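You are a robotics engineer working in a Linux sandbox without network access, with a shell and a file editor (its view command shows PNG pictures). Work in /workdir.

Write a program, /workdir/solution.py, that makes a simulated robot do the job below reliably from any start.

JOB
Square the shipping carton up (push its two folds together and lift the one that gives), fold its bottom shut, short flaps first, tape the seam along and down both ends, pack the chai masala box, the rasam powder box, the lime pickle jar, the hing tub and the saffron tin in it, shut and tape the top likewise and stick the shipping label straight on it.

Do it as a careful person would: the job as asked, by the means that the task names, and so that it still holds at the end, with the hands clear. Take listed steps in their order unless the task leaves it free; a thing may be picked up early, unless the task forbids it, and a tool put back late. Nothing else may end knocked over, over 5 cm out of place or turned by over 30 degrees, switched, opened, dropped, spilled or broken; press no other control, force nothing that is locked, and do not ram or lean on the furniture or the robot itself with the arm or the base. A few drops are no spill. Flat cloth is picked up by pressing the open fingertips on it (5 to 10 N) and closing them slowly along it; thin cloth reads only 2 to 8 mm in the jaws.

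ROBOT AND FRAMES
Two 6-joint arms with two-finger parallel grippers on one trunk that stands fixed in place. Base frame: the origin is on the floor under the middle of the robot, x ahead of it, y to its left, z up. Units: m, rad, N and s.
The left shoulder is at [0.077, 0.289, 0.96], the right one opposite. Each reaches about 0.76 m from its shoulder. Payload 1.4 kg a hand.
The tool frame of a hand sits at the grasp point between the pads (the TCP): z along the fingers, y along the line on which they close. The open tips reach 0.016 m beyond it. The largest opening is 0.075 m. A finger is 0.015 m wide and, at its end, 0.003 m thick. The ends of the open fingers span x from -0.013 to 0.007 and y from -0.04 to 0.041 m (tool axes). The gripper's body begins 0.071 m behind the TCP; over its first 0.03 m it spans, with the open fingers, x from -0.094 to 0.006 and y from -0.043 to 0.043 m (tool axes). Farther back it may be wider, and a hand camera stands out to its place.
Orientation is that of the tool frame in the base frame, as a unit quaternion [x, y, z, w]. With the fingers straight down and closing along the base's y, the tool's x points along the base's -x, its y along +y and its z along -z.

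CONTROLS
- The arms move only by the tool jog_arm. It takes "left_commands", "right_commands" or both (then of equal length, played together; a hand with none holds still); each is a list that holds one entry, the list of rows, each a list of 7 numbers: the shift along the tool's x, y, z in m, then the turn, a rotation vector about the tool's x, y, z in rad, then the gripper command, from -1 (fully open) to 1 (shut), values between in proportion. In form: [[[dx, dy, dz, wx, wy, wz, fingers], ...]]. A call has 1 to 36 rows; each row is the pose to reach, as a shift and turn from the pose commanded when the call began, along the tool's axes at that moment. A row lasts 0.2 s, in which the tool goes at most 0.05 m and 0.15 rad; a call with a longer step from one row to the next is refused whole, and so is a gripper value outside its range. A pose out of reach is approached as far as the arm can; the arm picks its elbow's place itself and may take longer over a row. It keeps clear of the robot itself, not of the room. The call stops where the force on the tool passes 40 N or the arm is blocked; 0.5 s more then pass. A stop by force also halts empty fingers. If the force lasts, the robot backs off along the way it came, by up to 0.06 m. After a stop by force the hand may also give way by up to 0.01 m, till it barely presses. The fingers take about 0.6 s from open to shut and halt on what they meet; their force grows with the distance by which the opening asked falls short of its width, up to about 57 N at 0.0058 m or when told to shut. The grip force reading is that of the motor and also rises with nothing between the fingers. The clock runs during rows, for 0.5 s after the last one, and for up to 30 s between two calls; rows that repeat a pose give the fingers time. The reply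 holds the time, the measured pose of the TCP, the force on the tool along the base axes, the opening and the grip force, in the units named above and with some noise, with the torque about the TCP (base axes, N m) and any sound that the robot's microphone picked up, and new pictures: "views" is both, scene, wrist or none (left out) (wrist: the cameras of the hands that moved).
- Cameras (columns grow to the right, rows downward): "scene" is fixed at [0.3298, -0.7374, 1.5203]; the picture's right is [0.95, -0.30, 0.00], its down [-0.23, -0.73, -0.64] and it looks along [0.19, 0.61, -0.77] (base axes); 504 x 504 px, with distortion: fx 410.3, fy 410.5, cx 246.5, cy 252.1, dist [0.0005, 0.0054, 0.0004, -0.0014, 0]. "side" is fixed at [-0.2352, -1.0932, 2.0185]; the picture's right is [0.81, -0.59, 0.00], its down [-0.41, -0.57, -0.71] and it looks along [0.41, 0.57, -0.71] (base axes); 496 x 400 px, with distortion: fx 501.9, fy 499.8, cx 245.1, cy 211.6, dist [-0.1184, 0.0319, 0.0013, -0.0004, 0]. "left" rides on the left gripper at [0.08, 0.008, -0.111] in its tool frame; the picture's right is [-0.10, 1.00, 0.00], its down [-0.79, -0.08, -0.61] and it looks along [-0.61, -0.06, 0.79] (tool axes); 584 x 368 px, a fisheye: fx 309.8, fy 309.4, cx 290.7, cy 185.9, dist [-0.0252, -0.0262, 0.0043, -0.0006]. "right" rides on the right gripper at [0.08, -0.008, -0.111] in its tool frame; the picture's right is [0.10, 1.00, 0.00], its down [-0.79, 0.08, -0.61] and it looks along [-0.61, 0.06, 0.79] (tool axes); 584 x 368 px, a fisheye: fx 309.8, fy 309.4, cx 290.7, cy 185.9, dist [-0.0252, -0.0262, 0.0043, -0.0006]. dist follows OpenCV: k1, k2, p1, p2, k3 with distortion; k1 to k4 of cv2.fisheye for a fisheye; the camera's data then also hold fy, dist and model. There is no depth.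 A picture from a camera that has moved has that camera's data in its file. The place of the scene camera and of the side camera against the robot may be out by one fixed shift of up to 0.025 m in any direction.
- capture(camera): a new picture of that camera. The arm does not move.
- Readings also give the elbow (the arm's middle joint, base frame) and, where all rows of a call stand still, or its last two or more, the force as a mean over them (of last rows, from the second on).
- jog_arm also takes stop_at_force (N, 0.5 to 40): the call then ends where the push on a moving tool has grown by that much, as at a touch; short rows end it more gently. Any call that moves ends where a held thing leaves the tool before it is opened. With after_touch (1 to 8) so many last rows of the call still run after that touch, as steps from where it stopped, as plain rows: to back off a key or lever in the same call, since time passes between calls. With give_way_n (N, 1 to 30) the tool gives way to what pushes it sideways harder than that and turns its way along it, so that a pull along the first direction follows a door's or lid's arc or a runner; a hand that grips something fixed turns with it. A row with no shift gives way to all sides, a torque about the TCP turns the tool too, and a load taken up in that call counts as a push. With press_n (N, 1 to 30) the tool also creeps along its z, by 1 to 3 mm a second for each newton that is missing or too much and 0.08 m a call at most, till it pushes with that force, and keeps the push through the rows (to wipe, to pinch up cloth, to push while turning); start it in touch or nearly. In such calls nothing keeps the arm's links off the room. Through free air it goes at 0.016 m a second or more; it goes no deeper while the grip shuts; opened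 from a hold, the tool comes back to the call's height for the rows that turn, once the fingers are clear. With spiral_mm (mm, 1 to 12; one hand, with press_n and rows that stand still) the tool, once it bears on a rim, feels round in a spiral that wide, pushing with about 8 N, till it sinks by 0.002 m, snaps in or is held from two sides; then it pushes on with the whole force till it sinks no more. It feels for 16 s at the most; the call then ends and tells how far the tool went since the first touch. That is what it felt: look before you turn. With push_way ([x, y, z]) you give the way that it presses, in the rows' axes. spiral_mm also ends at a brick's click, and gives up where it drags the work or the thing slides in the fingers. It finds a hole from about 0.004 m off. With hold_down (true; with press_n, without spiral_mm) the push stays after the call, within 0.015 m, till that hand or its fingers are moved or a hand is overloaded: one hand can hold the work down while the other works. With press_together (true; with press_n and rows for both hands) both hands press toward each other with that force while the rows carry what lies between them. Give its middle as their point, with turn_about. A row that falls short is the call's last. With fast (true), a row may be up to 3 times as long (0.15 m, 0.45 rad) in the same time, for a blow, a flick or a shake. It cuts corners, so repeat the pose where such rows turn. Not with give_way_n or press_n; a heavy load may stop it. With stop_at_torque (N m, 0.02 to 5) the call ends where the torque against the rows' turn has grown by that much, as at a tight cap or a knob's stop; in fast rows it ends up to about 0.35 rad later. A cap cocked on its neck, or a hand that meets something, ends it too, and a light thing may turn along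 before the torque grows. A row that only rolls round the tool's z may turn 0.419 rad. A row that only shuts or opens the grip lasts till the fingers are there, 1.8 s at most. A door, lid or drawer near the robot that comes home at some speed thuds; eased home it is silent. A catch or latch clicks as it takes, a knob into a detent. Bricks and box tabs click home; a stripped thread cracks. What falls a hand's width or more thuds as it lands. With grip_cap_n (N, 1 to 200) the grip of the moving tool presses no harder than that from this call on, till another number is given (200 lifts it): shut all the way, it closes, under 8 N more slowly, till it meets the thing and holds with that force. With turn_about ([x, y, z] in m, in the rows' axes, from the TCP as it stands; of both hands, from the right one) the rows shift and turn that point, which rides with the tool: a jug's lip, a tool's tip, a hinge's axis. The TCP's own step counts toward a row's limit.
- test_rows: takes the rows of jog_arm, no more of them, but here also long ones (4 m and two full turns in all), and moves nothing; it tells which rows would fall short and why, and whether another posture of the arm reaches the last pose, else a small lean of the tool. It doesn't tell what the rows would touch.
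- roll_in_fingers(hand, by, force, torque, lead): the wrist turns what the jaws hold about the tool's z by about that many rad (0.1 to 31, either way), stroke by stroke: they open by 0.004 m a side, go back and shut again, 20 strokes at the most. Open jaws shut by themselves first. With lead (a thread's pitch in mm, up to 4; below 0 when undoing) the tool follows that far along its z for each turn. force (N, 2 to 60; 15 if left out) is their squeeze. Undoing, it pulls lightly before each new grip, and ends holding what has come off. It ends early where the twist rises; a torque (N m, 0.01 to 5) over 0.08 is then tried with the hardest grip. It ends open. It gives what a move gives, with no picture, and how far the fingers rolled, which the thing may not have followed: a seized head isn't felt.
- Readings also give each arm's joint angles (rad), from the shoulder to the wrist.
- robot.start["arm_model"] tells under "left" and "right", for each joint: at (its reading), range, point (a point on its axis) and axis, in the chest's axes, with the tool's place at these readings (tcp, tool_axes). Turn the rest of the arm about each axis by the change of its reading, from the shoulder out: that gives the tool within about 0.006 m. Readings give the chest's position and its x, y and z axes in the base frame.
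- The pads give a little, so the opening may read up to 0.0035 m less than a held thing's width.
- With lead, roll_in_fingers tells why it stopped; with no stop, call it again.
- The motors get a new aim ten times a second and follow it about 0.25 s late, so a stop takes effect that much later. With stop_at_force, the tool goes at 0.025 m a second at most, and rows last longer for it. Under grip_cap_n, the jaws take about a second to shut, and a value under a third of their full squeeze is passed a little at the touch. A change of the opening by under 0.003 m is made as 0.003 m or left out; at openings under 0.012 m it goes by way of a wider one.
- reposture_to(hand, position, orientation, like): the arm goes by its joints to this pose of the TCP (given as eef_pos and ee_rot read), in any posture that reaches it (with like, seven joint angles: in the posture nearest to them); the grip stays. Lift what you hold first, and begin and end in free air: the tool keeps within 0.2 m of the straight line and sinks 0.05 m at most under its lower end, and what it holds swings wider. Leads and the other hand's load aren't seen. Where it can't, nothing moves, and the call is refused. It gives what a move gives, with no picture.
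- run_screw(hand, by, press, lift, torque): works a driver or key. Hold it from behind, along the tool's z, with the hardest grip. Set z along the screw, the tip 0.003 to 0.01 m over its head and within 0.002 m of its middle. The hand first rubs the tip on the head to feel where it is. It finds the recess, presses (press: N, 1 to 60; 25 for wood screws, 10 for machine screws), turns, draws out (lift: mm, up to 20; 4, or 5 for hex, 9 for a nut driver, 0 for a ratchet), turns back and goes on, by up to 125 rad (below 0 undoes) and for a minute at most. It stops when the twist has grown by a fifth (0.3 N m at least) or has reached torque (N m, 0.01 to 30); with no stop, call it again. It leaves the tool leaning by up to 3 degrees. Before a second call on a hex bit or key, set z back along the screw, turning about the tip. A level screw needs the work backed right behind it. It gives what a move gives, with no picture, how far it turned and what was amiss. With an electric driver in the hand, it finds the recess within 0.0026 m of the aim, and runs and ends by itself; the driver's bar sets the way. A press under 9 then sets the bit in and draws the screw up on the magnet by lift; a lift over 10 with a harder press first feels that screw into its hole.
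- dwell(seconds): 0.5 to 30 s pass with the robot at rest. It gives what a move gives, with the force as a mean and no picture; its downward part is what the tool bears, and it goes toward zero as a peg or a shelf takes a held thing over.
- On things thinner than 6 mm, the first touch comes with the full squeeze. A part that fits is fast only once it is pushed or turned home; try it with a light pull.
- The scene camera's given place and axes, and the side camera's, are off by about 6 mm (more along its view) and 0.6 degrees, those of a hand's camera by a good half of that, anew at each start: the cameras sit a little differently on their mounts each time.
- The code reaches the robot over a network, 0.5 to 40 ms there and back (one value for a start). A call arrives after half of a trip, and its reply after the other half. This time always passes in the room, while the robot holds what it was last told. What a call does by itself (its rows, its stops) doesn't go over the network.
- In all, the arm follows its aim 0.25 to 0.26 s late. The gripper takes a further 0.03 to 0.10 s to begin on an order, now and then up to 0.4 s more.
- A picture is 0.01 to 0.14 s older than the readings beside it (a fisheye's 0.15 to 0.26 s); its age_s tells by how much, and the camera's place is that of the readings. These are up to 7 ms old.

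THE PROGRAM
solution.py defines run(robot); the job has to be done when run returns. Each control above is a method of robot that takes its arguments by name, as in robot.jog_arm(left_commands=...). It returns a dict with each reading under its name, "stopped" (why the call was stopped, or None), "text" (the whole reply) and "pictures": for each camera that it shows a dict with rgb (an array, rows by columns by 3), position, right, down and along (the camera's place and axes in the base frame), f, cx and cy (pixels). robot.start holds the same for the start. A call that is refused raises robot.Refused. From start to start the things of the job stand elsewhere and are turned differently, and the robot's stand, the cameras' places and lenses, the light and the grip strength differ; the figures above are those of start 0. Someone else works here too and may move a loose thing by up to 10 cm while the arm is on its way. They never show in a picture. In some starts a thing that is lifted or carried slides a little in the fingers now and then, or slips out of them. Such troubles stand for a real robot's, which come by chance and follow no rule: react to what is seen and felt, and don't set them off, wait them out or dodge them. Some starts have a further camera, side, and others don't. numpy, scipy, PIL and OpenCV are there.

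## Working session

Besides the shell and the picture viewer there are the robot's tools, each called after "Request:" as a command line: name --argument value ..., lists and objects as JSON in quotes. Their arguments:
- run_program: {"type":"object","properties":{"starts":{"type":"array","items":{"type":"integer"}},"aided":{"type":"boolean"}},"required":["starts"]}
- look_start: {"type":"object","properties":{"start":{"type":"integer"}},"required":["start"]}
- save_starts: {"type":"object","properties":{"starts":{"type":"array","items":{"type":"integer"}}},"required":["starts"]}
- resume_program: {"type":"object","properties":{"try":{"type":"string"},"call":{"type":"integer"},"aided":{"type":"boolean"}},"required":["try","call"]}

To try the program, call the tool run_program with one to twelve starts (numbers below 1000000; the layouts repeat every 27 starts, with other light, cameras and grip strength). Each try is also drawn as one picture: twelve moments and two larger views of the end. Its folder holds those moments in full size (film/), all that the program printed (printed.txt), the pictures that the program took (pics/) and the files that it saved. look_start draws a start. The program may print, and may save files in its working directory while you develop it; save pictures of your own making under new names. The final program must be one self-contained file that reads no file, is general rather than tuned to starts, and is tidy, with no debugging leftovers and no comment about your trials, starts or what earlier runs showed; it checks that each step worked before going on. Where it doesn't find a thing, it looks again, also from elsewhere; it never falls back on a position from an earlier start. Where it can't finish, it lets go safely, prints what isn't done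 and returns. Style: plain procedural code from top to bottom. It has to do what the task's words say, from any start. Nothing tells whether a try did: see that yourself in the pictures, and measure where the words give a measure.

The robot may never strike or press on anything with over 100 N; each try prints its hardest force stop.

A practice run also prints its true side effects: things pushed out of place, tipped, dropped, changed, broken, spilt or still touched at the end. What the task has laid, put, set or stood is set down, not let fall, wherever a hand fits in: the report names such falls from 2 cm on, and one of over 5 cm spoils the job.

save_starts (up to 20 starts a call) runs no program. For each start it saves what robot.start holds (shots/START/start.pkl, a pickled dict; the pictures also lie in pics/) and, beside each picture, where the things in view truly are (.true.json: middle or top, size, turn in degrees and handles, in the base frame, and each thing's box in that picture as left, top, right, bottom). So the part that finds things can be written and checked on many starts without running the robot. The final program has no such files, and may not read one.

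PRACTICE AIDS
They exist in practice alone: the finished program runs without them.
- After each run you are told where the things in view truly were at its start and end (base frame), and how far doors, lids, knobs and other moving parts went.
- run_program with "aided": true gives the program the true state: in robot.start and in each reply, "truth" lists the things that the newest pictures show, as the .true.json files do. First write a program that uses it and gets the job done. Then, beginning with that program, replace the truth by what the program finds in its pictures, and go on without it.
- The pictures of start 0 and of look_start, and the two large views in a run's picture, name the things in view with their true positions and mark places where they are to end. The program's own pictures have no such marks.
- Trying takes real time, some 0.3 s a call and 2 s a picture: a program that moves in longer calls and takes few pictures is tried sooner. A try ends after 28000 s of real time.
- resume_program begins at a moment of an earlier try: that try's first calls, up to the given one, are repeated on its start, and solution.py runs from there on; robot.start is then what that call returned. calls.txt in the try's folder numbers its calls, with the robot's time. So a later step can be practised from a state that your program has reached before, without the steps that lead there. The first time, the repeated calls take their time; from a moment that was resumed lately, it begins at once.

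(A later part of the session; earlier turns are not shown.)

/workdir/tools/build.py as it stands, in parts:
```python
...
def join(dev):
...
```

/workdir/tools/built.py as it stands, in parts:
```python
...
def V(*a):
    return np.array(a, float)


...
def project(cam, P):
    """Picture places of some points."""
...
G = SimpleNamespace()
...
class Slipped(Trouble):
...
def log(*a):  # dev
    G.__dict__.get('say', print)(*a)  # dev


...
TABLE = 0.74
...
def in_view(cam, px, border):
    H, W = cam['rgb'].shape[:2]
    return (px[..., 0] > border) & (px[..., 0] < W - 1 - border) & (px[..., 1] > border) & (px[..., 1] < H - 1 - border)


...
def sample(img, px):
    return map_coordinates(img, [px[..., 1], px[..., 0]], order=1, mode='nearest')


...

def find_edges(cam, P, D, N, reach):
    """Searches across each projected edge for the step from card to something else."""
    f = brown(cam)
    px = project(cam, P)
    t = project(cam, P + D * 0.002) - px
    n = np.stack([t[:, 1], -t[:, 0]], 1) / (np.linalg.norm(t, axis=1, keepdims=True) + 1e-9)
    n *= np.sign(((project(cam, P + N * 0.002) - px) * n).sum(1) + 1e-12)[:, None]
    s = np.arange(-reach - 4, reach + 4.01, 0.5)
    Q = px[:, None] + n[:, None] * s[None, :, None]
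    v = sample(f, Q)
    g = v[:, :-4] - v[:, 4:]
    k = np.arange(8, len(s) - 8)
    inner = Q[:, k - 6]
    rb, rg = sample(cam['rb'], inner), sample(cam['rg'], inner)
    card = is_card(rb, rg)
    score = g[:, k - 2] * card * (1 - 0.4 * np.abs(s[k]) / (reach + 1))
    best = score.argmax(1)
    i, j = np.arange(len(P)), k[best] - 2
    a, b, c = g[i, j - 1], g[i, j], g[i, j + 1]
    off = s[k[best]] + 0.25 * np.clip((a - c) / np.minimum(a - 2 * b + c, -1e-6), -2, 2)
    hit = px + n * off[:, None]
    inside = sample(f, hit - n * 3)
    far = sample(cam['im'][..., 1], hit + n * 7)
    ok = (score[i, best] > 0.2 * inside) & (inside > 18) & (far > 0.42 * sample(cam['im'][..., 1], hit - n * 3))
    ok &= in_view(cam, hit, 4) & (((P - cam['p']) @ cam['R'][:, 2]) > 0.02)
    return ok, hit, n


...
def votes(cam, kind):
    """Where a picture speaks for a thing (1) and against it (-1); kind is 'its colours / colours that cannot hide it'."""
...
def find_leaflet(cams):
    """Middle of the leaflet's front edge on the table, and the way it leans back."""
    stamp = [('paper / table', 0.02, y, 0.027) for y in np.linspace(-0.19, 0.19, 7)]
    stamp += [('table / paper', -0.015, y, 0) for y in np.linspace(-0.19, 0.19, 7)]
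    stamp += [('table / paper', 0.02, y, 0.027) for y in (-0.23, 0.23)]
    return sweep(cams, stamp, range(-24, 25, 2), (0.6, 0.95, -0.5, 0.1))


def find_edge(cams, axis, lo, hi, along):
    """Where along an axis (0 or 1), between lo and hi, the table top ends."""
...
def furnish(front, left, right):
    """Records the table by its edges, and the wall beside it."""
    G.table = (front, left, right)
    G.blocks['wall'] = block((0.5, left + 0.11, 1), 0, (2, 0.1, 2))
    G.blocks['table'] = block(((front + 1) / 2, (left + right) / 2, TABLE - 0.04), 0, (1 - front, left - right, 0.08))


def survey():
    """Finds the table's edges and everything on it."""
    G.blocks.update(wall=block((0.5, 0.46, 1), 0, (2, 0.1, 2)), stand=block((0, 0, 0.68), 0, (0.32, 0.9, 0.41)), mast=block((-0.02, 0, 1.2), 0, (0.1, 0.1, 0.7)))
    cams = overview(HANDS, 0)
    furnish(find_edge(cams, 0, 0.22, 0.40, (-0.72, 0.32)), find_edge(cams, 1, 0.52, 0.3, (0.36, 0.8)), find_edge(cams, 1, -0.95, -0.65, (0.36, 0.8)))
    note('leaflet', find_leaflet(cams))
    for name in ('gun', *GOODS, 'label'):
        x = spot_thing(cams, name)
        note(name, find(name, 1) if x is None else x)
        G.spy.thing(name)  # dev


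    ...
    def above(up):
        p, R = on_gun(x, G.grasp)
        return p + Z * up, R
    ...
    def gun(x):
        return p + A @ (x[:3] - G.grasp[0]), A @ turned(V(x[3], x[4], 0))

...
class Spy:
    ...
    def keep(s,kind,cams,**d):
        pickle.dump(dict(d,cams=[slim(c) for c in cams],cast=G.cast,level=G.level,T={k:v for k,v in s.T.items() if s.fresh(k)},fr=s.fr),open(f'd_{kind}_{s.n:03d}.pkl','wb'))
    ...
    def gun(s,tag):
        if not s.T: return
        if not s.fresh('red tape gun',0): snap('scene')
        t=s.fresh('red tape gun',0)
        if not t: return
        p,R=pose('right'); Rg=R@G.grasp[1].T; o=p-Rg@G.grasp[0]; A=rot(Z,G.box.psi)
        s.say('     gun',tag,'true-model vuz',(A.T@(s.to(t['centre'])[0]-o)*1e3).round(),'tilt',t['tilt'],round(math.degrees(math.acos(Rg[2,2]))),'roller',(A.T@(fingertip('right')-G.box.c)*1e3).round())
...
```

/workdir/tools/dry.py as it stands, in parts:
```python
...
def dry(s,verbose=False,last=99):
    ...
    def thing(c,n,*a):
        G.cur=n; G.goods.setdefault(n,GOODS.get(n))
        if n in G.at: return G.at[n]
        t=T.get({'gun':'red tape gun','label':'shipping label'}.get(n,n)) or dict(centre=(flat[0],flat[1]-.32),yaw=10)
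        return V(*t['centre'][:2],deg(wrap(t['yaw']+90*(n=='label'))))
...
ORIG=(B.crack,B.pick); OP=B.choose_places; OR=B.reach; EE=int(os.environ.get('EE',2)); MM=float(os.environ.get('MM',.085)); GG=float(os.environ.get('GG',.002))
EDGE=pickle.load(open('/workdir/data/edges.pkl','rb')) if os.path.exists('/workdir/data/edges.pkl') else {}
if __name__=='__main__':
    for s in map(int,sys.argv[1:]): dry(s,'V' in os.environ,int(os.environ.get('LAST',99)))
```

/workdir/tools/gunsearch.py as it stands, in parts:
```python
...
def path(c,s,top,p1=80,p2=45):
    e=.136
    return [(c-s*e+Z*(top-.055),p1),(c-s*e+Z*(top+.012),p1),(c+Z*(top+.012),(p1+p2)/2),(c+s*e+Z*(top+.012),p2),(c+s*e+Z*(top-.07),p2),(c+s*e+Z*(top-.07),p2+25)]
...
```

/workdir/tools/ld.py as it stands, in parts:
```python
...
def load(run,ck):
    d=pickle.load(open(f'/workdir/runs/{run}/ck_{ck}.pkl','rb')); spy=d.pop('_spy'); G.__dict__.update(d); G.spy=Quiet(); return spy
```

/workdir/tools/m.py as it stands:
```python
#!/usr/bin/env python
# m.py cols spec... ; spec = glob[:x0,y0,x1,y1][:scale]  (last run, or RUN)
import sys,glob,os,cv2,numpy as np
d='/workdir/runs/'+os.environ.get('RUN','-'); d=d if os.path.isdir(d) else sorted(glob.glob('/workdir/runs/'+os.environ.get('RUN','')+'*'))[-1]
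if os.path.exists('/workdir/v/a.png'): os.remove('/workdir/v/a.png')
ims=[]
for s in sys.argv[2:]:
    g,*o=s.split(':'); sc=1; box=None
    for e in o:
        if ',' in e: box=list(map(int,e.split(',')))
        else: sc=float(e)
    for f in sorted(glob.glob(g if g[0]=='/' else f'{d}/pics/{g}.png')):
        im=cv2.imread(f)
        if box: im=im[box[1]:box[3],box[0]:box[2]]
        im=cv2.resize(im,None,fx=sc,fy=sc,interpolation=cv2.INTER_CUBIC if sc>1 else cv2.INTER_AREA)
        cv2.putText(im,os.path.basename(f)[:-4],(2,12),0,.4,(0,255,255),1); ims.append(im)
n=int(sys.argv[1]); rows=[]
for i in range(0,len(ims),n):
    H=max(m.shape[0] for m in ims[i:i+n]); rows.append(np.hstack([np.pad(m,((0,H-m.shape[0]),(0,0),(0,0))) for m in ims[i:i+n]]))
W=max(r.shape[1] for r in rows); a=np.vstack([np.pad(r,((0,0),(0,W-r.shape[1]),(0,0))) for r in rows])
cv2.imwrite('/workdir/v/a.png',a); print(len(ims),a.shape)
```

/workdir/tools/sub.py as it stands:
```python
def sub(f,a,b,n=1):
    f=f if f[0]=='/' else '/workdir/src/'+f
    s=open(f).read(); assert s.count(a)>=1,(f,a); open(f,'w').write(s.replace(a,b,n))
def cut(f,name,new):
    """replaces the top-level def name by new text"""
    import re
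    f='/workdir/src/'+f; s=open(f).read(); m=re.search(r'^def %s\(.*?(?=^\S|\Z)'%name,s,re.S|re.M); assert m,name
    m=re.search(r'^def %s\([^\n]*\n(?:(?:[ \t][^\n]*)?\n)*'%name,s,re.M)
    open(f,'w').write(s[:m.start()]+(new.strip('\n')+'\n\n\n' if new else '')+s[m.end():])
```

```bash
cd /workdir; tools/m.py 4 '/workdir/runs/126_start*/film/11_*.png:90,150,504,504:1'
```

```text
4 (250, 1656, 3)
```

View /workdir/v/a.png

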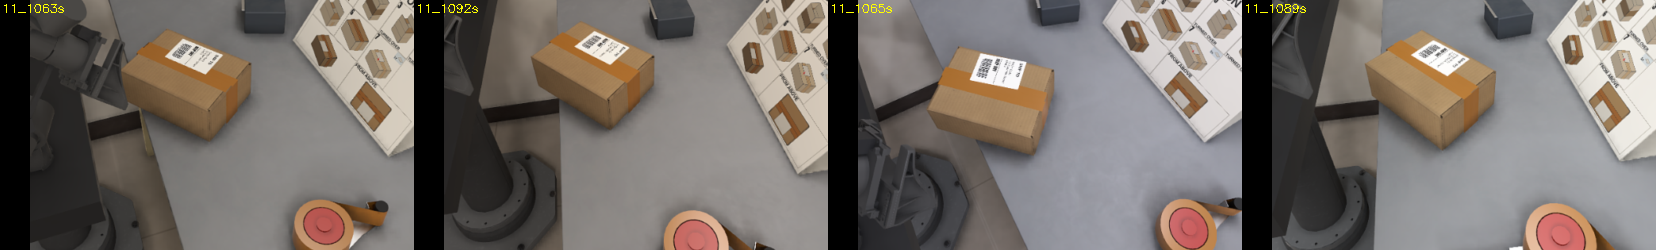

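```bash
cd /workdir; grep -n -B6 -A8 "leant" runs/126_start40/log.txt | cut -c1-260; grep -l "leant" runs/1[0-2]*/log.txt | tr '\n' ' '; grep -h "leant" runs/1{0[3-4],19,2[0-6]}_*/log.txt | cut -c1-140; sed -n 343,349p runs/126_start40/calls.txt | cut -c1-200; grep "places" runs/126_start40/log.txt
```

```text
152-[339 606s]    attitudes []
153-[341 613s]    found saffron tin [ 0.4277 -0.1907  0.      0.0035] 1 0.86
154-[341 613s]    found saffron tin [ 0.4269 -0.1904 -0.1798  0.0056] 1 0.85
155-[341 613s]    attitudes [(1185, 0.036), (916, 0.046)]
156-[344 613s]    box [ 0.422 -0.117] -4 0.99/0.98 err [-2.  1.] 0 | 
157-[344 613s]    slot hing tub 1.21 [-39. -84.  -3.  -8.] [  0.023 -60.     49.      0.04 ]
158:[345 620s]    >> the left forearm leant on something, up to 7 N
159:[346 620s]    >> the left forearm leant on something, up to 12 N
160:[347 622s]    >> the left forearm leant on something, up to 16 N | stopped in row 2 (left hand): the arm was blocked; the commanded pose is now the [-1.4, -0.8, -1.1] [-0.2, 0.6, 0.0]
161-[350 622s]    found hing tub [0.4207 0.3944 0.     0.0022] 0.99 0.81
162-[350 622s]      err hing tub [3. 3.]  tilt 0
163:[352 624s]    >> the left forearm leant on something, up to 15 N
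164-[355 628s]    gripped hing tub 0.039 0.04
165-[364 646s]    put hing tub 0.039 [ 2. -0. -2.] 0
166-[366 650s]      err hing tub [-1. -3.]  tilt 0
167-[369 650s]    box [ 0.422 -0.117] -3 0.99/0.98 err [-2.  2.] 1 | 
168-[369 650s]    slot lime pickle jar 2.42 [  0. -27.  24.   0.] [ 0.025  0.    30.     0.052]
169-[373 656s]    found lime pickle jar [0.4906 0.2007 0.2966 0.001 ] 0.99 0.77
170-[373 656s]      err lime pickle jar [ 4. -0.]  tilt 0
171-[377 661s]    gripped lime pickle jar 0.0514 0.052
runs/100_start2/log.txt runs/100_start3/log.txt runs/101_start19/log.txt runs/126_start40/log.txt [345 620s]    >> the left forearm leant on something, up to 7 N
[346 620s]    >> the left forearm leant on something, up to 12 N
[347 622s]    >> the left forearm leant on something, up to 16 N | stopped in row 2 (left hand): the arm was blocked; the commanded pose is 
[352 624s]    >> the left forearm leant on something, up to 15 N
343 613.0 s capture
344 613.1 s capture
345 619.5 s jog_arm
346 620.4 s jog_arm
347 621.5 s jog_arm
348 621.5 s capture
349 621.5 s capture
[27 54s]    places [ 0.445 -0.22 ] [ 0.44 -0.14] [ 0.428 -0.115] [ 0.43   -0.61    0.5236] [ 0.288  0.516 -0.74 ]
```

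```bash
cd /workdir; python3 - <<'EOF'
import glob,re,collections
L=collections.defaultdict(list)
for f in sorted(glob.glob('runs/*_start*/log.txt')):
    r=f.split('/')[1]
    if int(r[:3])<98: continue
    for l in open(f):
        if '   places' in l:
            m=re.findall(r'\[([^\]]*)\]',l)[-1].split()
            if len(m)==3: L[int(r.split('start')[1])%27].append(' '.join(m))
for k in sorted(L): print(k,' | '.join(dict.fromkeys(L[k])))
EOF
cat > /tmp/t5.py <<'EOF'
import sys; sys.path.insert(0,'/workdir/tools')
from built import *
d=pickle.load(open('/workdir/runs/126_start40/d_over_027.pkl','rb')); G.cast=d['cast']; G.level=d['level']
ims=[]
for c in d['cams']:
    im=c['rgb'][...,::-1].copy()
    for y,col in ((.45,(0,255,0)),(.516,(0,0,255))):
        P=np.array([(x,y,TABLE) for x in np.arange(.3,.8,.01)]); px=project(c,P)
        for p,Q in zip(px,P):
            if (Q-c['p'])@c['R'][:,2]>0.05 and np.abs(p).max()<1000: cv2.circle(im,(int(p[0]),int(p[1])),1,col,-1)
    if c['name']!='right': ims.append(cv2.resize(im,(584,400)))
ims+=[ims[0]*0]*(6-len(ims))
cv2.imwrite('/workdir/v/a.png',np.vstack([np.hstack(ims[:3]),np.hstack(ims[3:6])]))
EOF
python3 /tmp/t5.py
```

```text
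0 0.338 0.356 -0.84
1 0.29 0.356 -0.85 | 0.288 0.356 -0.846 | 0.284 0.362 -0.838
2 0.342 0.356 -0.84 | 0.342 0.358 -0.84 | 0.348 0.358 -0.842
3 0.292 0.362 -0.834 | 0.292 0.36 -0.834
4 0.294 0.462 -0.738
5 0.288 0.406 -0.788 | 0.292 0.402 -0.796
6 0.338 0.396 -0.798 | 0.338 0.396 -0.8
7 0.302 0.364 -0.836 | 0.302 0.364 -0.834 | 0.292 0.358 -0.834
8 0.232 0.402 -0.794
9 0.288 0.36 -0.832 | 0.29 0.364 -0.836 | 0.288 0.356 -0.84
10 0.286 0.358 -0.836 | 0.286 0.358 -0.84
11 0.242 0.358 -0.836
12 0.286 0.454 -0.734 | 0.294 0.454 -0.744 | 0.29 0.46 -0.742
13 0.29 0.514 -0.738 | 0.288 0.516 -0.74
16 0.24 0.356 -0.838
17 0.286 0.36 -0.842 | 0.284 0.356 -0.84 | 0.284 0.358 -0.842
18 0.336 0.364 -0.838 | 0.336 0.358 -0.842 | 0.336 0.358 -0.84
19 0.342 0.352 -0.844 | 0.34 0.352 -0.844
20 0.238 0.352 -0.842
21 0.286 0.4 -0.798 | 0.286 0.408 -0.788
22 0.334 0.36 -0.842
23 0.284 0.36 -0.84
24 0.288 0.406 -0.79
25 0.336 0.356 -0.844
26 0.338 0.358 -0.838 | 0.338 0.358 -0.842 | 0.338 0.358 -0.84
```

View /workdir/v/a.png

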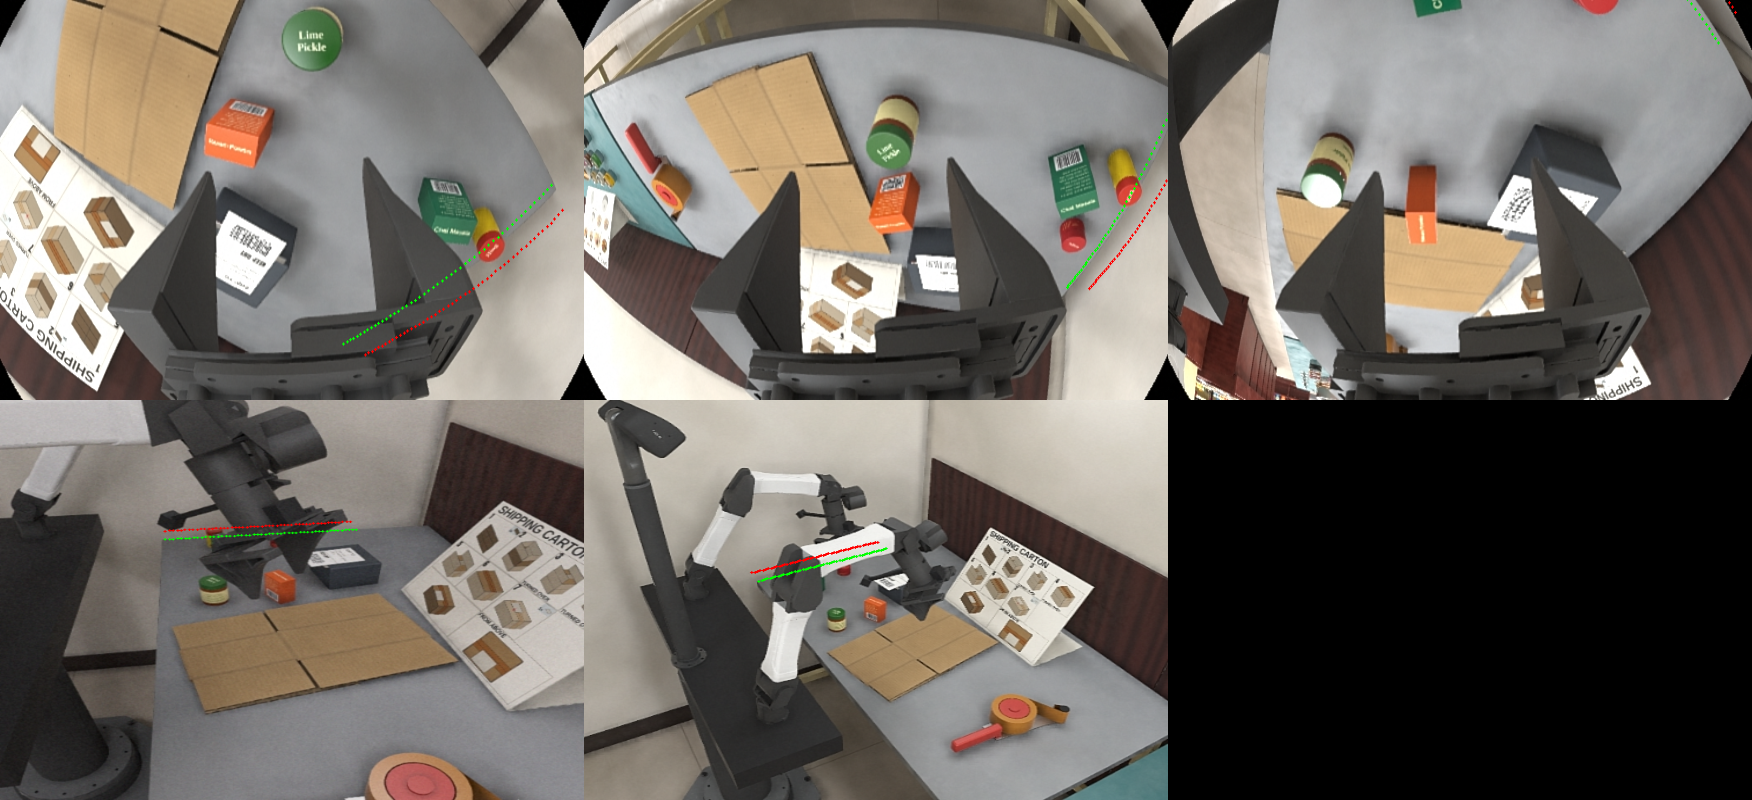

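```bash
cd /workdir; cat > /tmp/e.py <<'EOF'
import sys; sys.path.insert(0,'/workdir/tools')
from sub import *
cut('things.py','find_edge','''def edge_votes(cams, axis, places, inward, along):
    """How well the table top ends at each of some places along an axis (0 or 1), if it lies to one side (1 or -1) of them."""
    u, v = np.meshgrid(places, np.arange(*along, 0.01), indexing='ij')
    P = np.stack([*((u, v), (v, u))[axis], np.full(u.shape, TABLE)], -1)
    step = 0
    for cam, d in itertools.product(cams, (0.004, 0.008, 0.016)):
        inner, outer = (project(cam, P + (X, Y)[axis] * d * side) for side in (inward, -inward))
        seen = in_view(cam, inner, 2) & in_view(cam, outer, 2) & ((P - cam['p']) @ cam['R'][:, 2] > 0)
        step = step + ((sample(votes(cam, 'table /'), inner) - sample(votes(cam, 'table /'), outer)) * seen).sum(1)
    return step


def find_table(cams, width=1.198):
    """The table's front, left and right edges."""
    fronts, lefts = np.arange(0.22, 0.4, 0.002), np.arange(0.3, 0.52, 0.002)
    left = lefts[np.argmax(edge_votes(cams, 1, lefts, -1, (0.36, 0.8)) + edge_votes(cams, 1, lefts - width, 1, (0.36, 0.8)))]
    return fronts[edge_votes(cams, 0, fronts, 1, (-0.72, 0.32)).argmax()], left, left - width
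''')
sub('scene.py',"furnish(find_edge(cams, 0, 0.22, 0.40, (-0.72, 0.32)), find_edge(cams, 1, 0.52, 0.3, (0.36, 0.8)), find_edge(cams, 1, -0.95, -0.65, (0.36, 0.8)))","furnish(*find_table(cams))")
EOF
python3 /tmp/e.py; python3 tools/build.py; tail -22 src/things.py | head -4
sed -i "s/    B.find_edge=lambda c,ax,lo,hi,al: .*/    B.find_table=lambda c: edge[:3]/" tools/dry.py
cat > /tmp/t6.py <<'EOF'
import sys; sys.path.insert(0,'/workdir/tools')
from built import *
for f in sorted(glob.glob('/workdir/runs/079*/d_over*.pkl')+glob.glob('/workdir/runs/12[56]*/d_over_027.pkl')):
    d=pickle.load(open(f,'rb')); G.cast=d['cast']; G.level={}
    cams=[c for c in d['cams'] if c['name']!='side']
    if len(cams)<5: continue
    L=np.arange(.3,.52,.002); a=edge_votes(cams,1,L,-1,(.36,.8)); b=edge_votes(cams,1,L-1.198,1,(.36,.8)); t=a+b; i=t.argmax()
    print(f.split('/')[3],np.round(find_table(cams),3),np.round(find_table(d['cams']),3),'left',round(L[a.argmax()],3),round(a.max()),'right',round(b.max()),'best',round(t[i]),'second',round(t[np.abs(L-L[i])>.024].max()),find_leaflet(cams).round(3))
print(pickle.load(open('/workdir/data/edges.pkl','rb')))
EOF
python3 /tmp/t6.py
```

```text
    return sweep(cams, stamp, range(-24, 25, 2), (0.6, 0.95, -0.5, 0.1))


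def edge_votes(cams, axis, places, inward, along):
079_start0 [ 0.338  0.356 -0.842] [ 0.338  0.358 -0.84 ] left 0.356 248 right 240 best 484 second 63 [ 0.8  -0.24  0.  ]
079_start1 [ 0.286  0.354 -0.844] [ 0.286  0.354 -0.844] left 0.354 302 right 272 best 572 second 60 [ 0.715 -0.265  0.   ]
079_start10 [ 0.278  0.358 -0.84 ] [ 0.278  0.358 -0.84 ] left 0.356 231 right 266 best 485 second 69 [ 0.71  -0.21   0.209]
079_start11 [ 0.242  0.358 -0.84 ] [ 0.242  0.36  -0.838] left 0.358 242 right 203 best 434 second 86 [ 0.705 -0.235  0.035]
079_start12 [ 0.292  0.458 -0.74 ] [ 0.292  0.458 -0.74 ] left 0.456 141 right 373 best 505 second 80 [ 0.76  -0.165 -0.105]
079_start2 [ 0.34   0.354 -0.844] [ 0.34   0.354 -0.844] left 0.354 248 right 230 best 477 second 53 [ 0.705 -0.235 -0.07 ]
079_start3 [ 0.292  0.362 -0.836] [ 0.292  0.362 -0.836] left 0.362 245 right 222 best 462 second 53 [ 0.74 -0.2   0.07]
079_start4 [ 0.296  0.464 -0.734] [ 0.296  0.464 -0.734] left 0.452 130 right 305 best 378 second 103 [ 0.755 -0.2    0.07 ]
079_start6 [ 0.342  0.406 -0.792] [ 0.342  0.406 -0.792] left 0.404 177 right 287 best 463 second 114 [ 0.795 -0.25   0.209]
079_start7 [ 0.304  0.358 -0.84 ] [ 0.304  0.36  -0.838] left 0.36 187 right 234 best 420 second 75 [ 0.77  -0.255  0.035]
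079_start8 [ 0.228  0.408 -0.79 ] [ 0.228  0.41  -0.788] left 0.408 148 right 293 best 440 second 62 [ 0.655 -0.225 -0.105]
079_start9 [ 0.288  0.352 -0.846] [ 0.288  0.354 -0.844] left 0.352 227 right 231 best 442 second 55 [ 0.66  -0.235  0.175]
125_start134 [ 0.338  0.358 -0.84 ] [ 0.338  0.358 -0.84 ] left 0.358 140 right 267 best 403 second 23 [ 0.785 -0.24   0.07 ]
126_start125 [ 0.286  0.356 -0.842] [ 0.284  0.356 -0.842] left 0.356 180 right 182 best 362 second 77 [ 0.73 -0.26  0.14]
126_start126 [ 0.336  0.358 -0.84 ] [ 0.336  0.358 -0.84 ] left 0.358 212 right 239 best 451 second 92 [ 0.805 -0.235  0.035]
126_start134 [ 0.338  0.358 -0.84 ] [ 0.338  0.358 -0.84 ] left 0.358 136 right 236 best 372 second 28 [ 0.785 -0.265  0.105]
126_start40 [ 0.288  0.458 -0.74 ] [ 0.288  0.46  -0.738] left 0.516 70 right 349 best 404 second 55 [ 0.775 -0.17   0.035]
{0: (np.float64(0.33800000000000013), np.float64(0.35600000000000004), np.float64(-0.8399999999999999), np.float64(0.8050000000000004)), 1: (np.float64(0.2860000000000001), np.float64(0.35600000000000004), np.float64(-0.8459999999999999), np.float64(0.7150000000000003)), 10: (np.float64(0.2780000000000001), np.float64(0.35600000000000004), np.float64(-0.8379999999999999), np.float64(0.7150000000000003)), 11: (np.float64(0.24200000000000005), np.float64(0.35800000000000004), np.float64(-0.8359999999999999), np.float64(0.7100000000000003)), 12: (np.float64(0.2920000000000001), np.float64(0.45800000000000013), np.float64(-0.7379999999999998), np.float64(0.7600000000000003)), 2: (np.float64(0.34000000000000014), np.float64(0.35400000000000004), np.float64(-0.8439999999999999), np.float64(0.7100000000000003)), 3: (np.float64(0.2920000000000001), np.float64(0.36200000000000004), np.float64(-0.8339999999999999), np.float64(0.7400000000000003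)), 4: (np.float64(0.2960000000000001), np.float64(0.4520000000000001), np.float64(-0.7339999999999998), np.float64(0.7650000000000003)), 6: (np.float64(0.34200000000000014), np.float64(0.4060000000000001), np.float64(-0.7919999999999998), np.float64(0.8000000000000004)), 7: (np.float64(0.3040000000000001), np.float64(0.36000000000000004), np.float64(-0.8399999999999999), np.float64(0.7650000000000003)), 8: (np.float64(0.22800000000000004), np.float64(0.4100000000000001), np.float64(-0.7899999999999998), np.float64(0.6550000000000002)), 9: (np.float64(0.2880000000000001), np.float64(0.35200000000000004), np.float64(-0.8419999999999999), np.float64(0.6650000000000003))}
```

```bash
cd /workdir; python3 - <<'EOF'
import glob,re,pickle
E=pickle.load(open('data/edges.pkl','rb')); gun={}
for f in sorted(glob.glob('runs/*_start*/log.txt')):
    r=f.split('/')[1]; k=int(r.split('start')[1])%27
    if int(r[:3])<98: continue
    t=open(f).read()
    m=re.search(r'   places.*\[([^\]]*)\]',t)
    if m and len(m[1].split())==3:
        a,b,c=map(float,m[1].split()); E[k]=(a,c+1.198,c,E[k][3] if k in E else a+.44)
        g=re.search(r'found gun \[ *([-\d.]+) +([-\d.]+) +([-\d.]+) *\]',t)
        if g: gun[k]=tuple(map(float,g.groups()))
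pickle.dump(E,open('data/edges.pkl','wb')); pickle.dump(gun,open('data/guns.pkl','wb'))
EOF
python3 - <<'EOF'
s=open('/workdir/tools/dry.py').read()
s=s.replace("        t=T.get({'gun'","        if n=='gun' and s%27 in GUNS: return V(*GUNS[s%27])\n        t=T.get({'gun'").replace("if __name__=='__main__':","GUNS=pickle.load(open('/workdir/data/guns.pkl','rb'))\nif __name__=='__main__':")
open('/workdir/tools/dry.py','w').write(s)
EOF
(python3 tools/dry.py $(seq 0 2 26) > /tmp/d0.txt 2>&1 & python3 tools/dry.py $(seq 1 2 25) > /tmp/d1.txt 2>&1; wait); cat /tmp/d0.txt /tmp/d1.txt | grep -v "clear \|gun way" | sed -E 's/[0-9]+:grip_gun\/r handle-1[0-9],? ?//g; s/8:roll_top\/r mast[0-9],? ?//' | cut -c1-220
```

```text
0 [ 0.453 -0.28 ] [ 0.443 -0.115] 724s | | eased 0:room_for/l=3 3:fold_short/r=5
2 [ 0.47 -0.22] [ 0.453 -0.115] 740s | | eased 0:room_for/l=6 3:fold_short/r=6 3:pinch_flap/l=3 5:flip/l=3
4 [ 0.47 -0.22] [ 0.428 -0.115] 724s | | eased 3:fold_short/r=5
6 [ 0.47 -0.22] [ 0.443 -0.115] 741s | | eased 0:room_for/l=3 3:fold_short/r=5
8 [ 0.42 -0.22] [ 0.428 -0.115] 724s | | eased 3:fold_short/r=5
10 [ 0.42 -0.32] [ 0.412 -0.145] 722s | 4:strip/r mast2, 4:roll_wall/r mast-2, 4:roll_top/r mast-4, 8:strip/r mast1, 8:roll_wall/r mast-1, 8:roll_top/r mast-2, | eased 3:fold_short/r=5
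12 [ 0.445 -0.22 ] [ 0.428 -0.115] 740s | | eased 3:fold_short/r=5
14 [ 0.47 -0.22] [ 0.428 -0.115] 704s | | eased 3:fold_short/r=5
16 [ 0.47 -0.3 ] [ 0.428 -0.115] 725s | | eased 3:fold_short/r=5
18 [ 0.451 -0.28 ] [ 0.441 -0.115] 735s | | eased 3:fold_short/r=5
20 [ 0.47 -0.24] [ 0.428 -0.115] 736s | | eased 3:fold_short/r=5
22 [ 0.449 -0.24 ] [ 0.439 -0.115] 743s | | eased 3:fold_short/r=5
24 [ 0.47 -0.24] [ 0.428 -0.115] 727s | | eased 3:fold_short/r=5
26 [ 0.453 -0.24 ] [ 0.443 -0.115] 736s | 6:put/l hing tub-5, | eased 0:room_for/l=3 3:fold_short/r=5
1 [ 0.42 -0.32] [ 0.428 -0.115] 749s | | eased 3:fold_short/r=5
3 [ 0.445 -0.3  ] [ 0.428 -0.115] 734s | | eased 3:fold_short/r=5
5 [ 0.47 -0.24] [ 0.428 -0.115] 720s | | eased 3:fold_short/r=5
7 [ 0.42 -0.3 ] [ 0.428 -0.115] 721s | | eased 3:fold_short/r=5
9 [ 0.42 -0.26] [ 0.428 -0.115] 720s | | eased 3:fold_short/r=5
11 [ 0.47 -0.32] [ 0.428 -0.115] 734s | | eased 3:fold_short/r=5
13 [ 0.445 -0.22 ] [ 0.428 -0.115] 755s | | eased 3:fold_short/r=5
15 [ 0.47 -0.22] [ 0.428 -0.115] 716s | | eased 3:fold_short/r=5
17 [ 0.42 -0.22] [ 0.428 -0.115] 746s | | eased 3:fold_short/r=5
19 [ 0.455 -0.22 ] [ 0.445 -0.115] 732s | | eased 0:room_for/l=3 3:fold_short/r=5
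21 [ 0.445 -0.22 ] [ 0.428 -0.115] 731s | | eased 3:fold_short/r=5
23 [ 0.42 -0.32] [ 0.428 -0.115] 735s | | eased 3:fold_short/r=5
25 [ 0.47 -0.22] [ 0.441 -0.115] 748s | | eased 3:fold_short/r=5
```

```bash
cd /workdir; cp -r src bak/src_127
cat > /tmp/expD.py <<'EOF'

_ov=overview
def overview(hands,attempt):
    cams=_ov(hands,attempt); G.spy.keep('over',cams); return cams
EOF
python3 tools/build.py "last=10" /tmp/expD.py
```

```text
(no output)
```

Request:
run_program --starts '[142,145,146,147]' --aided true

```text
start 142: the program ran to its end; ended at 1066 s after 621 calls; force stops 0; side effects: none; picture: runs/127_start142/film.png
truly, at the start (base frame, m): shipping carton middle [0.444, -0.203, 0.742], turned -92.0 degrees; chai masala box middle [0.361, 0.018, 0.777], turned -180.0 degrees; shipping carton inside top [0.399, -0.201, 0.828], turned -92.0 degrees; rasam powder box middle [0.565, 0.204, 0.777], turned -45.0 degrees; lime pickle jar middle [0.416, 0.086, 0.775], turned -152.0 degrees; hing tub middle [0.394, 0.248, 0.771], turned -164.0 degrees; saffron tin middle [0.404, 0.173, 0.758], turned 109.0 degrees; shipping label middle [0.627, 0.043, 0.815], turned -64.0 degrees; shipping carton left bottom flap middle [0.355, -0.165, 0.749], turned to 0.0 degrees (shut 90.0, open 0.0); shipping carton front bottom flap middle [0.35, -0.2, 0.742], turned to 0.0 degrees (shut 90.0, open 0.0); shipping carton left wall middle [0.445, -0.168, 0.749], turned to 2.0 degrees (shut 90.0, open 0.0); shipping carton back bottom flap middle [0.344, -0.369, 0.752], turned to 0.0 degrees (shut 90.0, open 0.0); shipping carton back wall middle [0.438, -0.373, 0.752], turned to 178.0 degrees (shut 90.0, open 0.0); shipping carton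 right bottom flap middle [0.347, -0.405, 0.745], turned to -0.0 degrees (shut 90.0, open 0.0); shipping carton left top flap middle [0.535, -0.171, 0.749], turned to 0.0 degrees (shut 90.0, open 0.0); shipping carton front top flap middle [0.538, -0.206, 0.742], turned to 0.0 degrees (shut 90.0, open 0.0)
truly, at the end (base frame, m): shipping carton middle [0.476, -0.067, 0.792], turned -50.0 degrees; shipping label middle [0.443, -0.103, 0.845], turned -140.0 degrees; shipping carton left top flap middle [0.361, -0.064, 0.839], turned to 89.9 degrees (shut 90.0, open 0.0); shipping carton back top flap middle [0.379, -0.155, 0.843], turned to 90.0 degrees (shut 90.0, open 0.0); shipping carton back wall middle [0.346, -0.183, 0.792], turned to 91.3 degrees (shut 90.0, open 0.0); shipping carton left wall middle [0.332, -0.032, 0.792], turned to 88.6 degrees (shut 90.0, open 0.0); shipping carton right top flap middle [0.462, -0.186, 0.839], turned to 89.9 degrees (shut 90.0, open 0.0); shipping carton front top flap middle [0.443, -0.095, 0.843], turned to 90.1 degrees (shut 90.0, open 0.0); shipping carton back bottom flap middle [0.379, -0.155, 0.742], turned to 90.0 degrees (shut 90.0, open 0.0); shipping carton right wall middle [0.49, -0.218, 0.792], turned to 88.6 degrees (shut 90.0, open 0.0)
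truly, parts that move: shipping carton left bottom flap turns from 90 (shut) to 0 (open) degrees: 0 at the start, 0 to 94.5 on the way, 89.7 at the end; shipping carton front bottom flap turns from 90 (shut) to 0 (open) degrees: 0 at the start, -1.4 to 90.3 on the way, 90 at the end; shipping carton left wall turns from 90 (shut) to 0 (open) degrees: 2 at the start, 2 to 104.1 on the way, 88.6 at the end; shipping carton back bottom flap turns from 90 (shut) to 0 (open) degrees: 0 at the start, -25.4 to 90.3 on the way, 90 at the end; shipping carton back wall turns from 90 (shut) to 0 (open) degrees: 178 at the start, 45 to 178 on the way, 91.3 at the end; shipping carton right bottom flap turns from 90 (shut) to 0 (open) degrees: -0 at the start, -0 to 99.7 on the way, 89.7 at the end; shipping carton left top flap turns from 90 (shut) to 0 (open) degrees: 0 at the start, 0 to 96 on the way, 89.9 at the end; shipping carton front top flap turns from 90 (shut) to 0 (open) degrees: 0 at the start, -0.5 to 90.3 on the way, 90.1 at the end

start 145: the program ran to its end; ended at 1128 s after 674 calls; force stops 0; side effects: none; picture: runs/127_start145/film.png
truly, at the start (base frame, m): chai masala box middle [0.31, -0.04, 0.777], turned -100.0 degrees; shipping carton inside top [0.417, -0.179, 0.828], turned -97.0 degrees; rasam powder box middle [0.37, 0.296, 0.777], turned 147.0 degrees; lime pickle jar middle [0.373, 0.054, 0.775], turned -50.0 degrees; hing tub middle [0.345, 0.139, 0.771], turned 12.0 degrees; saffron tin middle [0.602, 0.187, 0.758], turned 177.0 degrees; shipping label middle [0.525, 0.056, 0.815], turned -78.0 degrees; shipping carton left bottom flap middle [0.377, -0.138, 0.749], turned to 0.0 degrees (shut 90.0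, open 0.0); shipping carton front bottom flap middle [0.368, -0.172, 0.742], turned to 0.0 degrees (shut 90.0, open 0.0); shipping carton left wall middle [0.466, -0.15, 0.749], turned to 2.0 degrees (shut 90.0, open 0.0); shipping carton back bottom flap middle [0.346, -0.341, 0.752], turned to 0.0 degrees (shut 90.0, open 0.0); shipping carton right bottom flap middle [0.346, -0.376, 0.745], turned to -0.0 degrees (shut 90.0, open 0.0); shipping carton back wall middle [0.439, -0.353, 0.752], turned to 178.0 degrees (shut 90.0, open 0.0); shipping carton left top flap middle [0.555, -0.161, 0.749], turned to 0.0 degrees (shut 90.0, open 0.0); shipping carton front top flap middle [0.554, -0.197, 0.742], turned to 0.0 degrees (shut 90.0, open 0.0); label feeder middle [0.55, 0.062, 0.777], turned -78.0 degrees
truly, at the end (base frame, m): shipping carton middle [0.481, -0.097, 0.792], turned -52.0 degrees; shipping label middle [0.453, -0.129, 0.845], turned -143.0 degrees; shipping carton back top flap middle [0.378, -0.178, 0.843], turned to 90.0 degrees (shut 90.0, open 0.0); shipping carton back wall middle [0.344, -0.205, 0.792], turned to 90.1 degrees (shut 90.0, open 0.0); shipping carton left top flap middle [0.364, -0.089, 0.839], turned to 89.9 degrees (shut 90.0, open 0.0); shipping carton left wall middle [0.337, -0.055, 0.792], turned to 89.9 degrees (shut 90.0, open 0.0); shipping carton right top flap middle [0.461, -0.213, 0.839], turned to 89.9 degrees (shut 90.0, open 0.0); shipping carton front top flap middle [0.447, -0.124, 0.843], turned to 90.2 degrees (shut 90.0, open 0.0); shipping carton back bottom flap middle [0.378, -0.178, 0.742], turned to 90.0 degrees (shut 90.0, open 0.0); shipping carton right wall middle [0.488, -0.247, 0.792],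 turned to 89.9 degrees (shut 90.0, open 0.0); label feeder middle [0.55, 0.062, 0.777], turned -79.0 degrees
truly, parts that move: shipping carton left bottom flap turns from 90 (shut) to 0 (open) degrees: 0 at the start, 0 to 96.5 on the way, 89.7 at the end; shipping carton front bottom flap turns from 90 (shut) to 0 (open) degrees: 0 at the start, -1.5 to 90.3 on the way, 90 at the end; shipping carton left wall turns from 90 (shut) to 0 (open) degrees: 2 at the start, 2 to 106.7 on the way, 89.9 at the end; shipping carton back bottom flap turns from 90 (shut) to 0 (open) degrees: 0 at the start, -15.5 to 90.3 on the way, 90 at the end; shipping carton right bottom flap turns from 90 (shut) to 0 (open) degrees: -0 at the start, -0.5 to 97.2 on the way, 89.7 at the end; shipping carton back wall turns from 90 (shut) to 0 (open) degrees: 178 at the start, 45 to 178 on the way, 90.1 at the end; shipping carton left top flap turns from 90 (shut) to 0 (open) degrees: 0 at the start, 0 to 98 on the way, 89.9 at the end; shipping carton front top flap turns from 90 (shut) to 0 (open) degrees: 0 at the start, -0.4 to 90.3 on the way, 90.2 at the end

start 146: the program ran to its end; ended at 1259 s after 727 calls; force stops 1, the hardest at 40 N; side effects: none; picture: runs/127_start146/film.png
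truly, at the start (base frame, m): chai masala box middle [0.296, 0.034, 0.777], turned -31.0 degrees; shipping carton inside top [0.41, -0.16, 0.828], turned -103.0 degrees; rasam powder box middle [0.467, 0.039, 0.777], turned 90.0 degrees; lime pickle jar middle [0.434, 0.175, 0.775], turned 84.0 degrees; hing tub middle [0.31, 0.129, 0.771], turned -20.0 degrees; saffron tin middle [0.629, 0.196, 0.758], turned 125.0 degrees; shipping label middle [0.568, 0.049, 0.815], turned -69.0 degrees; shipping carton left bottom flap middle [0.374, -0.116, 0.749], turned to 0.0 degrees (shut 90.0, open 0.0); shipping carton front bottom flap middle [0.362, -0.149, 0.742], turned to 0.0 degrees (shut 90.0, open 0.0); shipping carton left wall middle [0.462, -0.136, 0.749], turned to 2.0 degrees (shut 90.0, open 0.0); shipping carton back bottom flap middle [0.324, -0.314, 0.752], turned to 0.0 degrees (shut 90.0, open 0.0); shipping carton right bottom flap middle [0.32, -0.35, 0.745], turned to -0.0 degrees (shut 90.0, open 0.0); shipping carton back wall middle [0.416, -0.336, 0.752], turned to 178.0 degrees (shut 90.0, open 0.0); shipping carton left top flap middle [0.549, -0.156, 0.749], turned to 0.0 degrees (shut 90.0, open 0.0); shipping carton front top flap middle [0.545, -0.191, 0.742], turned to 0.0 degrees (shut 90.0, open 0.0); shipping carton right wall middle [0.408, -0.37, 0.745], turned to 2.0 degrees (shut 90.0, open 0.0)
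truly, at the end (base frame, m): shipping carton middle [0.467, -0.078, 0.792], turned -50.0 degrees; shipping label middle [0.433, -0.109, 0.845], turned -144.0 degrees; shipping carton back top flap middle [0.366, -0.161, 0.843], turned to 90.0 degrees (shut 90.0, open 0.0); shipping carton back wall middle [0.333, -0.189, 0.792], turned to 90.0 degrees (shut 90.0, open 0.0); shipping carton left top flap middle [0.349, -0.073, 0.839], turned to 89.9 degrees (shut 90.0, open 0.0); shipping carton left wall middle [0.322, -0.04, 0.792], turned to 90.0 degrees (shut 90.0, open 0.0); shipping carton right top flap middle [0.45, -0.194, 0.839], turned to 89.9 degrees (shut 90.0, open 0.0); shipping carton front top flap middle [0.433, -0.106, 0.843], turned to 90.1 degrees (shut 90.0, open 0.0); shipping carton back bottom flap middle [0.366, -0.161, 0.742], turned to 90.0 degrees (shut 90.0, open 0.0); shipping carton right wall middle [0.478, -0.227, 0.792], turned to 90.0 degrees (shut 90.0, open 0.0); label feeder middle [0.591, 0.056, 0.777], turned -68.0 degrees; red tape gun middle [0.499, -0.553, 0.769], turned 36.0 degrees
truly, parts that move: shipping carton left bottom flap turns from 90 (shut) to 0 (open) degrees: 0 at the start, 0 to 95.8 on the way, 89.7 at the end; shipping carton front bottom flap turns from 90 (shut) to 0 (open) degrees: 0 at the start, -1.5 to 90.3 on the way, 90 at the end; shipping carton left wall turns from 90 (shut) to 0 (open) degrees: 2 at the start, 2 to 109.7 on the way, 90 at the end; shipping carton back bottom flap turns from 90 (shut) to 0 (open) degrees: 0 at the start, -23.8 to 90.3 on the way, 90 at the end; shipping carton right bottom flap turns from 90 (shut) to 0 (open) degrees: -0 at the start, -0.4 to 97.3 on the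 way, 89.7 at the end; shipping carton back wall turns from 90 (shut) to 0 (open) degrees: 178 at the start, 45 to 178 on the way, 90 at the end; shipping carton left top flap turns from 90 (shut) to 0 (open) degrees: 0 at the start, -0.7 to 95.7 on the way, 89.9 at the end; shipping carton front top flap turns from 90 (shut) to 0 (open) degrees: 0 at the start, -0.5 to 90.3 on the way, 90.1 at the end

start 147: the program ran to its end; ended at 1203 s after 687 calls; force stops 0; side effects: none; picture: runs/127_start147/film.png
truly, at the start (base frame, m): shipping carton middle [0.428, -0.069, 0.742], turned -5.0 degrees; chai masala box middle [0.397, 0.291, 0.777], turned -160.0 degrees; shipping carton inside top [0.424, -0.114, 0.828], turned -5.0 degrees; rasam powder box middle [0.491, 0.314, 0.777], turned -160.0 degrees; lime pickle jar middle [0.429, 0.172, 0.775], turned 31.0 degrees; hing tub middle [0.342, 0.117, 0.771], turned 124.0 degrees; saffron tin middle [0.598, 0.316, 0.758], turned 6.0 degrees; shipping label middle [0.655, 0.145, 0.815], turned -75.0 degrees; shipping carton left wall middle [0.393, -0.066, 0.749], turned to 2.0 degrees (shut 90.0, open 0.0); shipping carton left bottom flap middle [0.385, -0.156, 0.749], turned to 0.0 degrees (shut 90.0, open 0.0); shipping carton left top flap middle [0.401, 0.024, 0.749], turned to 0.0 degrees (shut 90.0, open 0.0); shipping carton front bottom flap middle [0.42, -0.163, 0.742], turned to 0.0 degrees (shut 90.0, open 0.0); shipping carton front top flap middle [0.437, 0.024, 0.742], turned to 0.0 degrees (shut 90.0, open 0.0); shipping carton back wall middle [0.598, -0.084, 0.752], turned to 178.0 degrees (shut 90.0, open 0.0); shipping carton back bottom flap middle [0.589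, -0.178, 0.752], turned to 0.0 degrees (shut 90.0, open 0.0); label feeder middle [0.68, 0.152, 0.777], turned -75.0 degrees
truly, at the end (base frame, m): shipping carton middle [0.483, -0.066, 0.792], turned -49.0 degrees; shipping label middle [0.451, -0.091, 0.845], turned -138.0 degrees; shipping carton left top flap middle [0.367, -0.064, 0.839], turned to 89.9 degrees (shut 90.0, open 0.0); shipping carton left wall middle [0.338, -0.032, 0.792], turned to 88.7 degrees (shut 90.0, open 0.0); shipping carton back top flap middle [0.386, -0.154, 0.843], turned to 90.0 degrees (shut 90.0, open 0.0); shipping carton back wall middle [0.353, -0.182, 0.792], turned to 91.3 degrees (shut 90.0, open 0.0); shipping carton front top flap middle [0.45, -0.094, 0.843], turned to 90.2 degrees (shut 90.0, open 0.0); shipping carton right top flap middle [0.468, -0.184, 0.839], turned to 89.9 degrees (shut 90.0, open 0.0); shipping carton right wall middle [0.497, -0.217, 0.792], turned to 88.7 degrees (shut 90.0, open 0.0); red tape gun middle [0.546, -0.47, 0.769], turned 30.0 degrees
truly, parts that move: shipping carton left wall turns from 90 (shut) to 0 (open) degrees: 2 at the start, 2 to 104.2 on the way, 88.7 at the end; shipping carton left bottom flap turns from 90 (shut) to 0 (open) degrees: 0 at the start, -0.2 to 96.3 on the way, 89.7 at the end; shipping carton left top flap turns from 90 (shut) to 0 (open) degrees: 0 at the start, -0.2 to 97.3 on the way, 89.9 at the end; shipping carton front bottom flap turns from 90 (shut) to 0 (open) degrees: 0 at the start, -1.6 to 90.3 on the way, 90 at the end; shipping carton front top flap turns from 90 (shut) to 0 (open) degrees: 0 at the start, -0.5 to 90.3 on the way, 90.2 at the end; shipping carton back wall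 turns from 90 (shut) to 0 (open) degrees: 178 at the start, 45 to 178 on the way, 91.3 at the end; shipping carton back bottom flap turns from 90 (shut) to 0 (open) degrees: 0 at the start, -26.1 to 90.3 on the way, 90 at the end; shipping carton back top flap turns from 90 (shut) to 0 (open) degrees: 0 at the start, -0.2 to 90.3 on the way, 90 at the end
```

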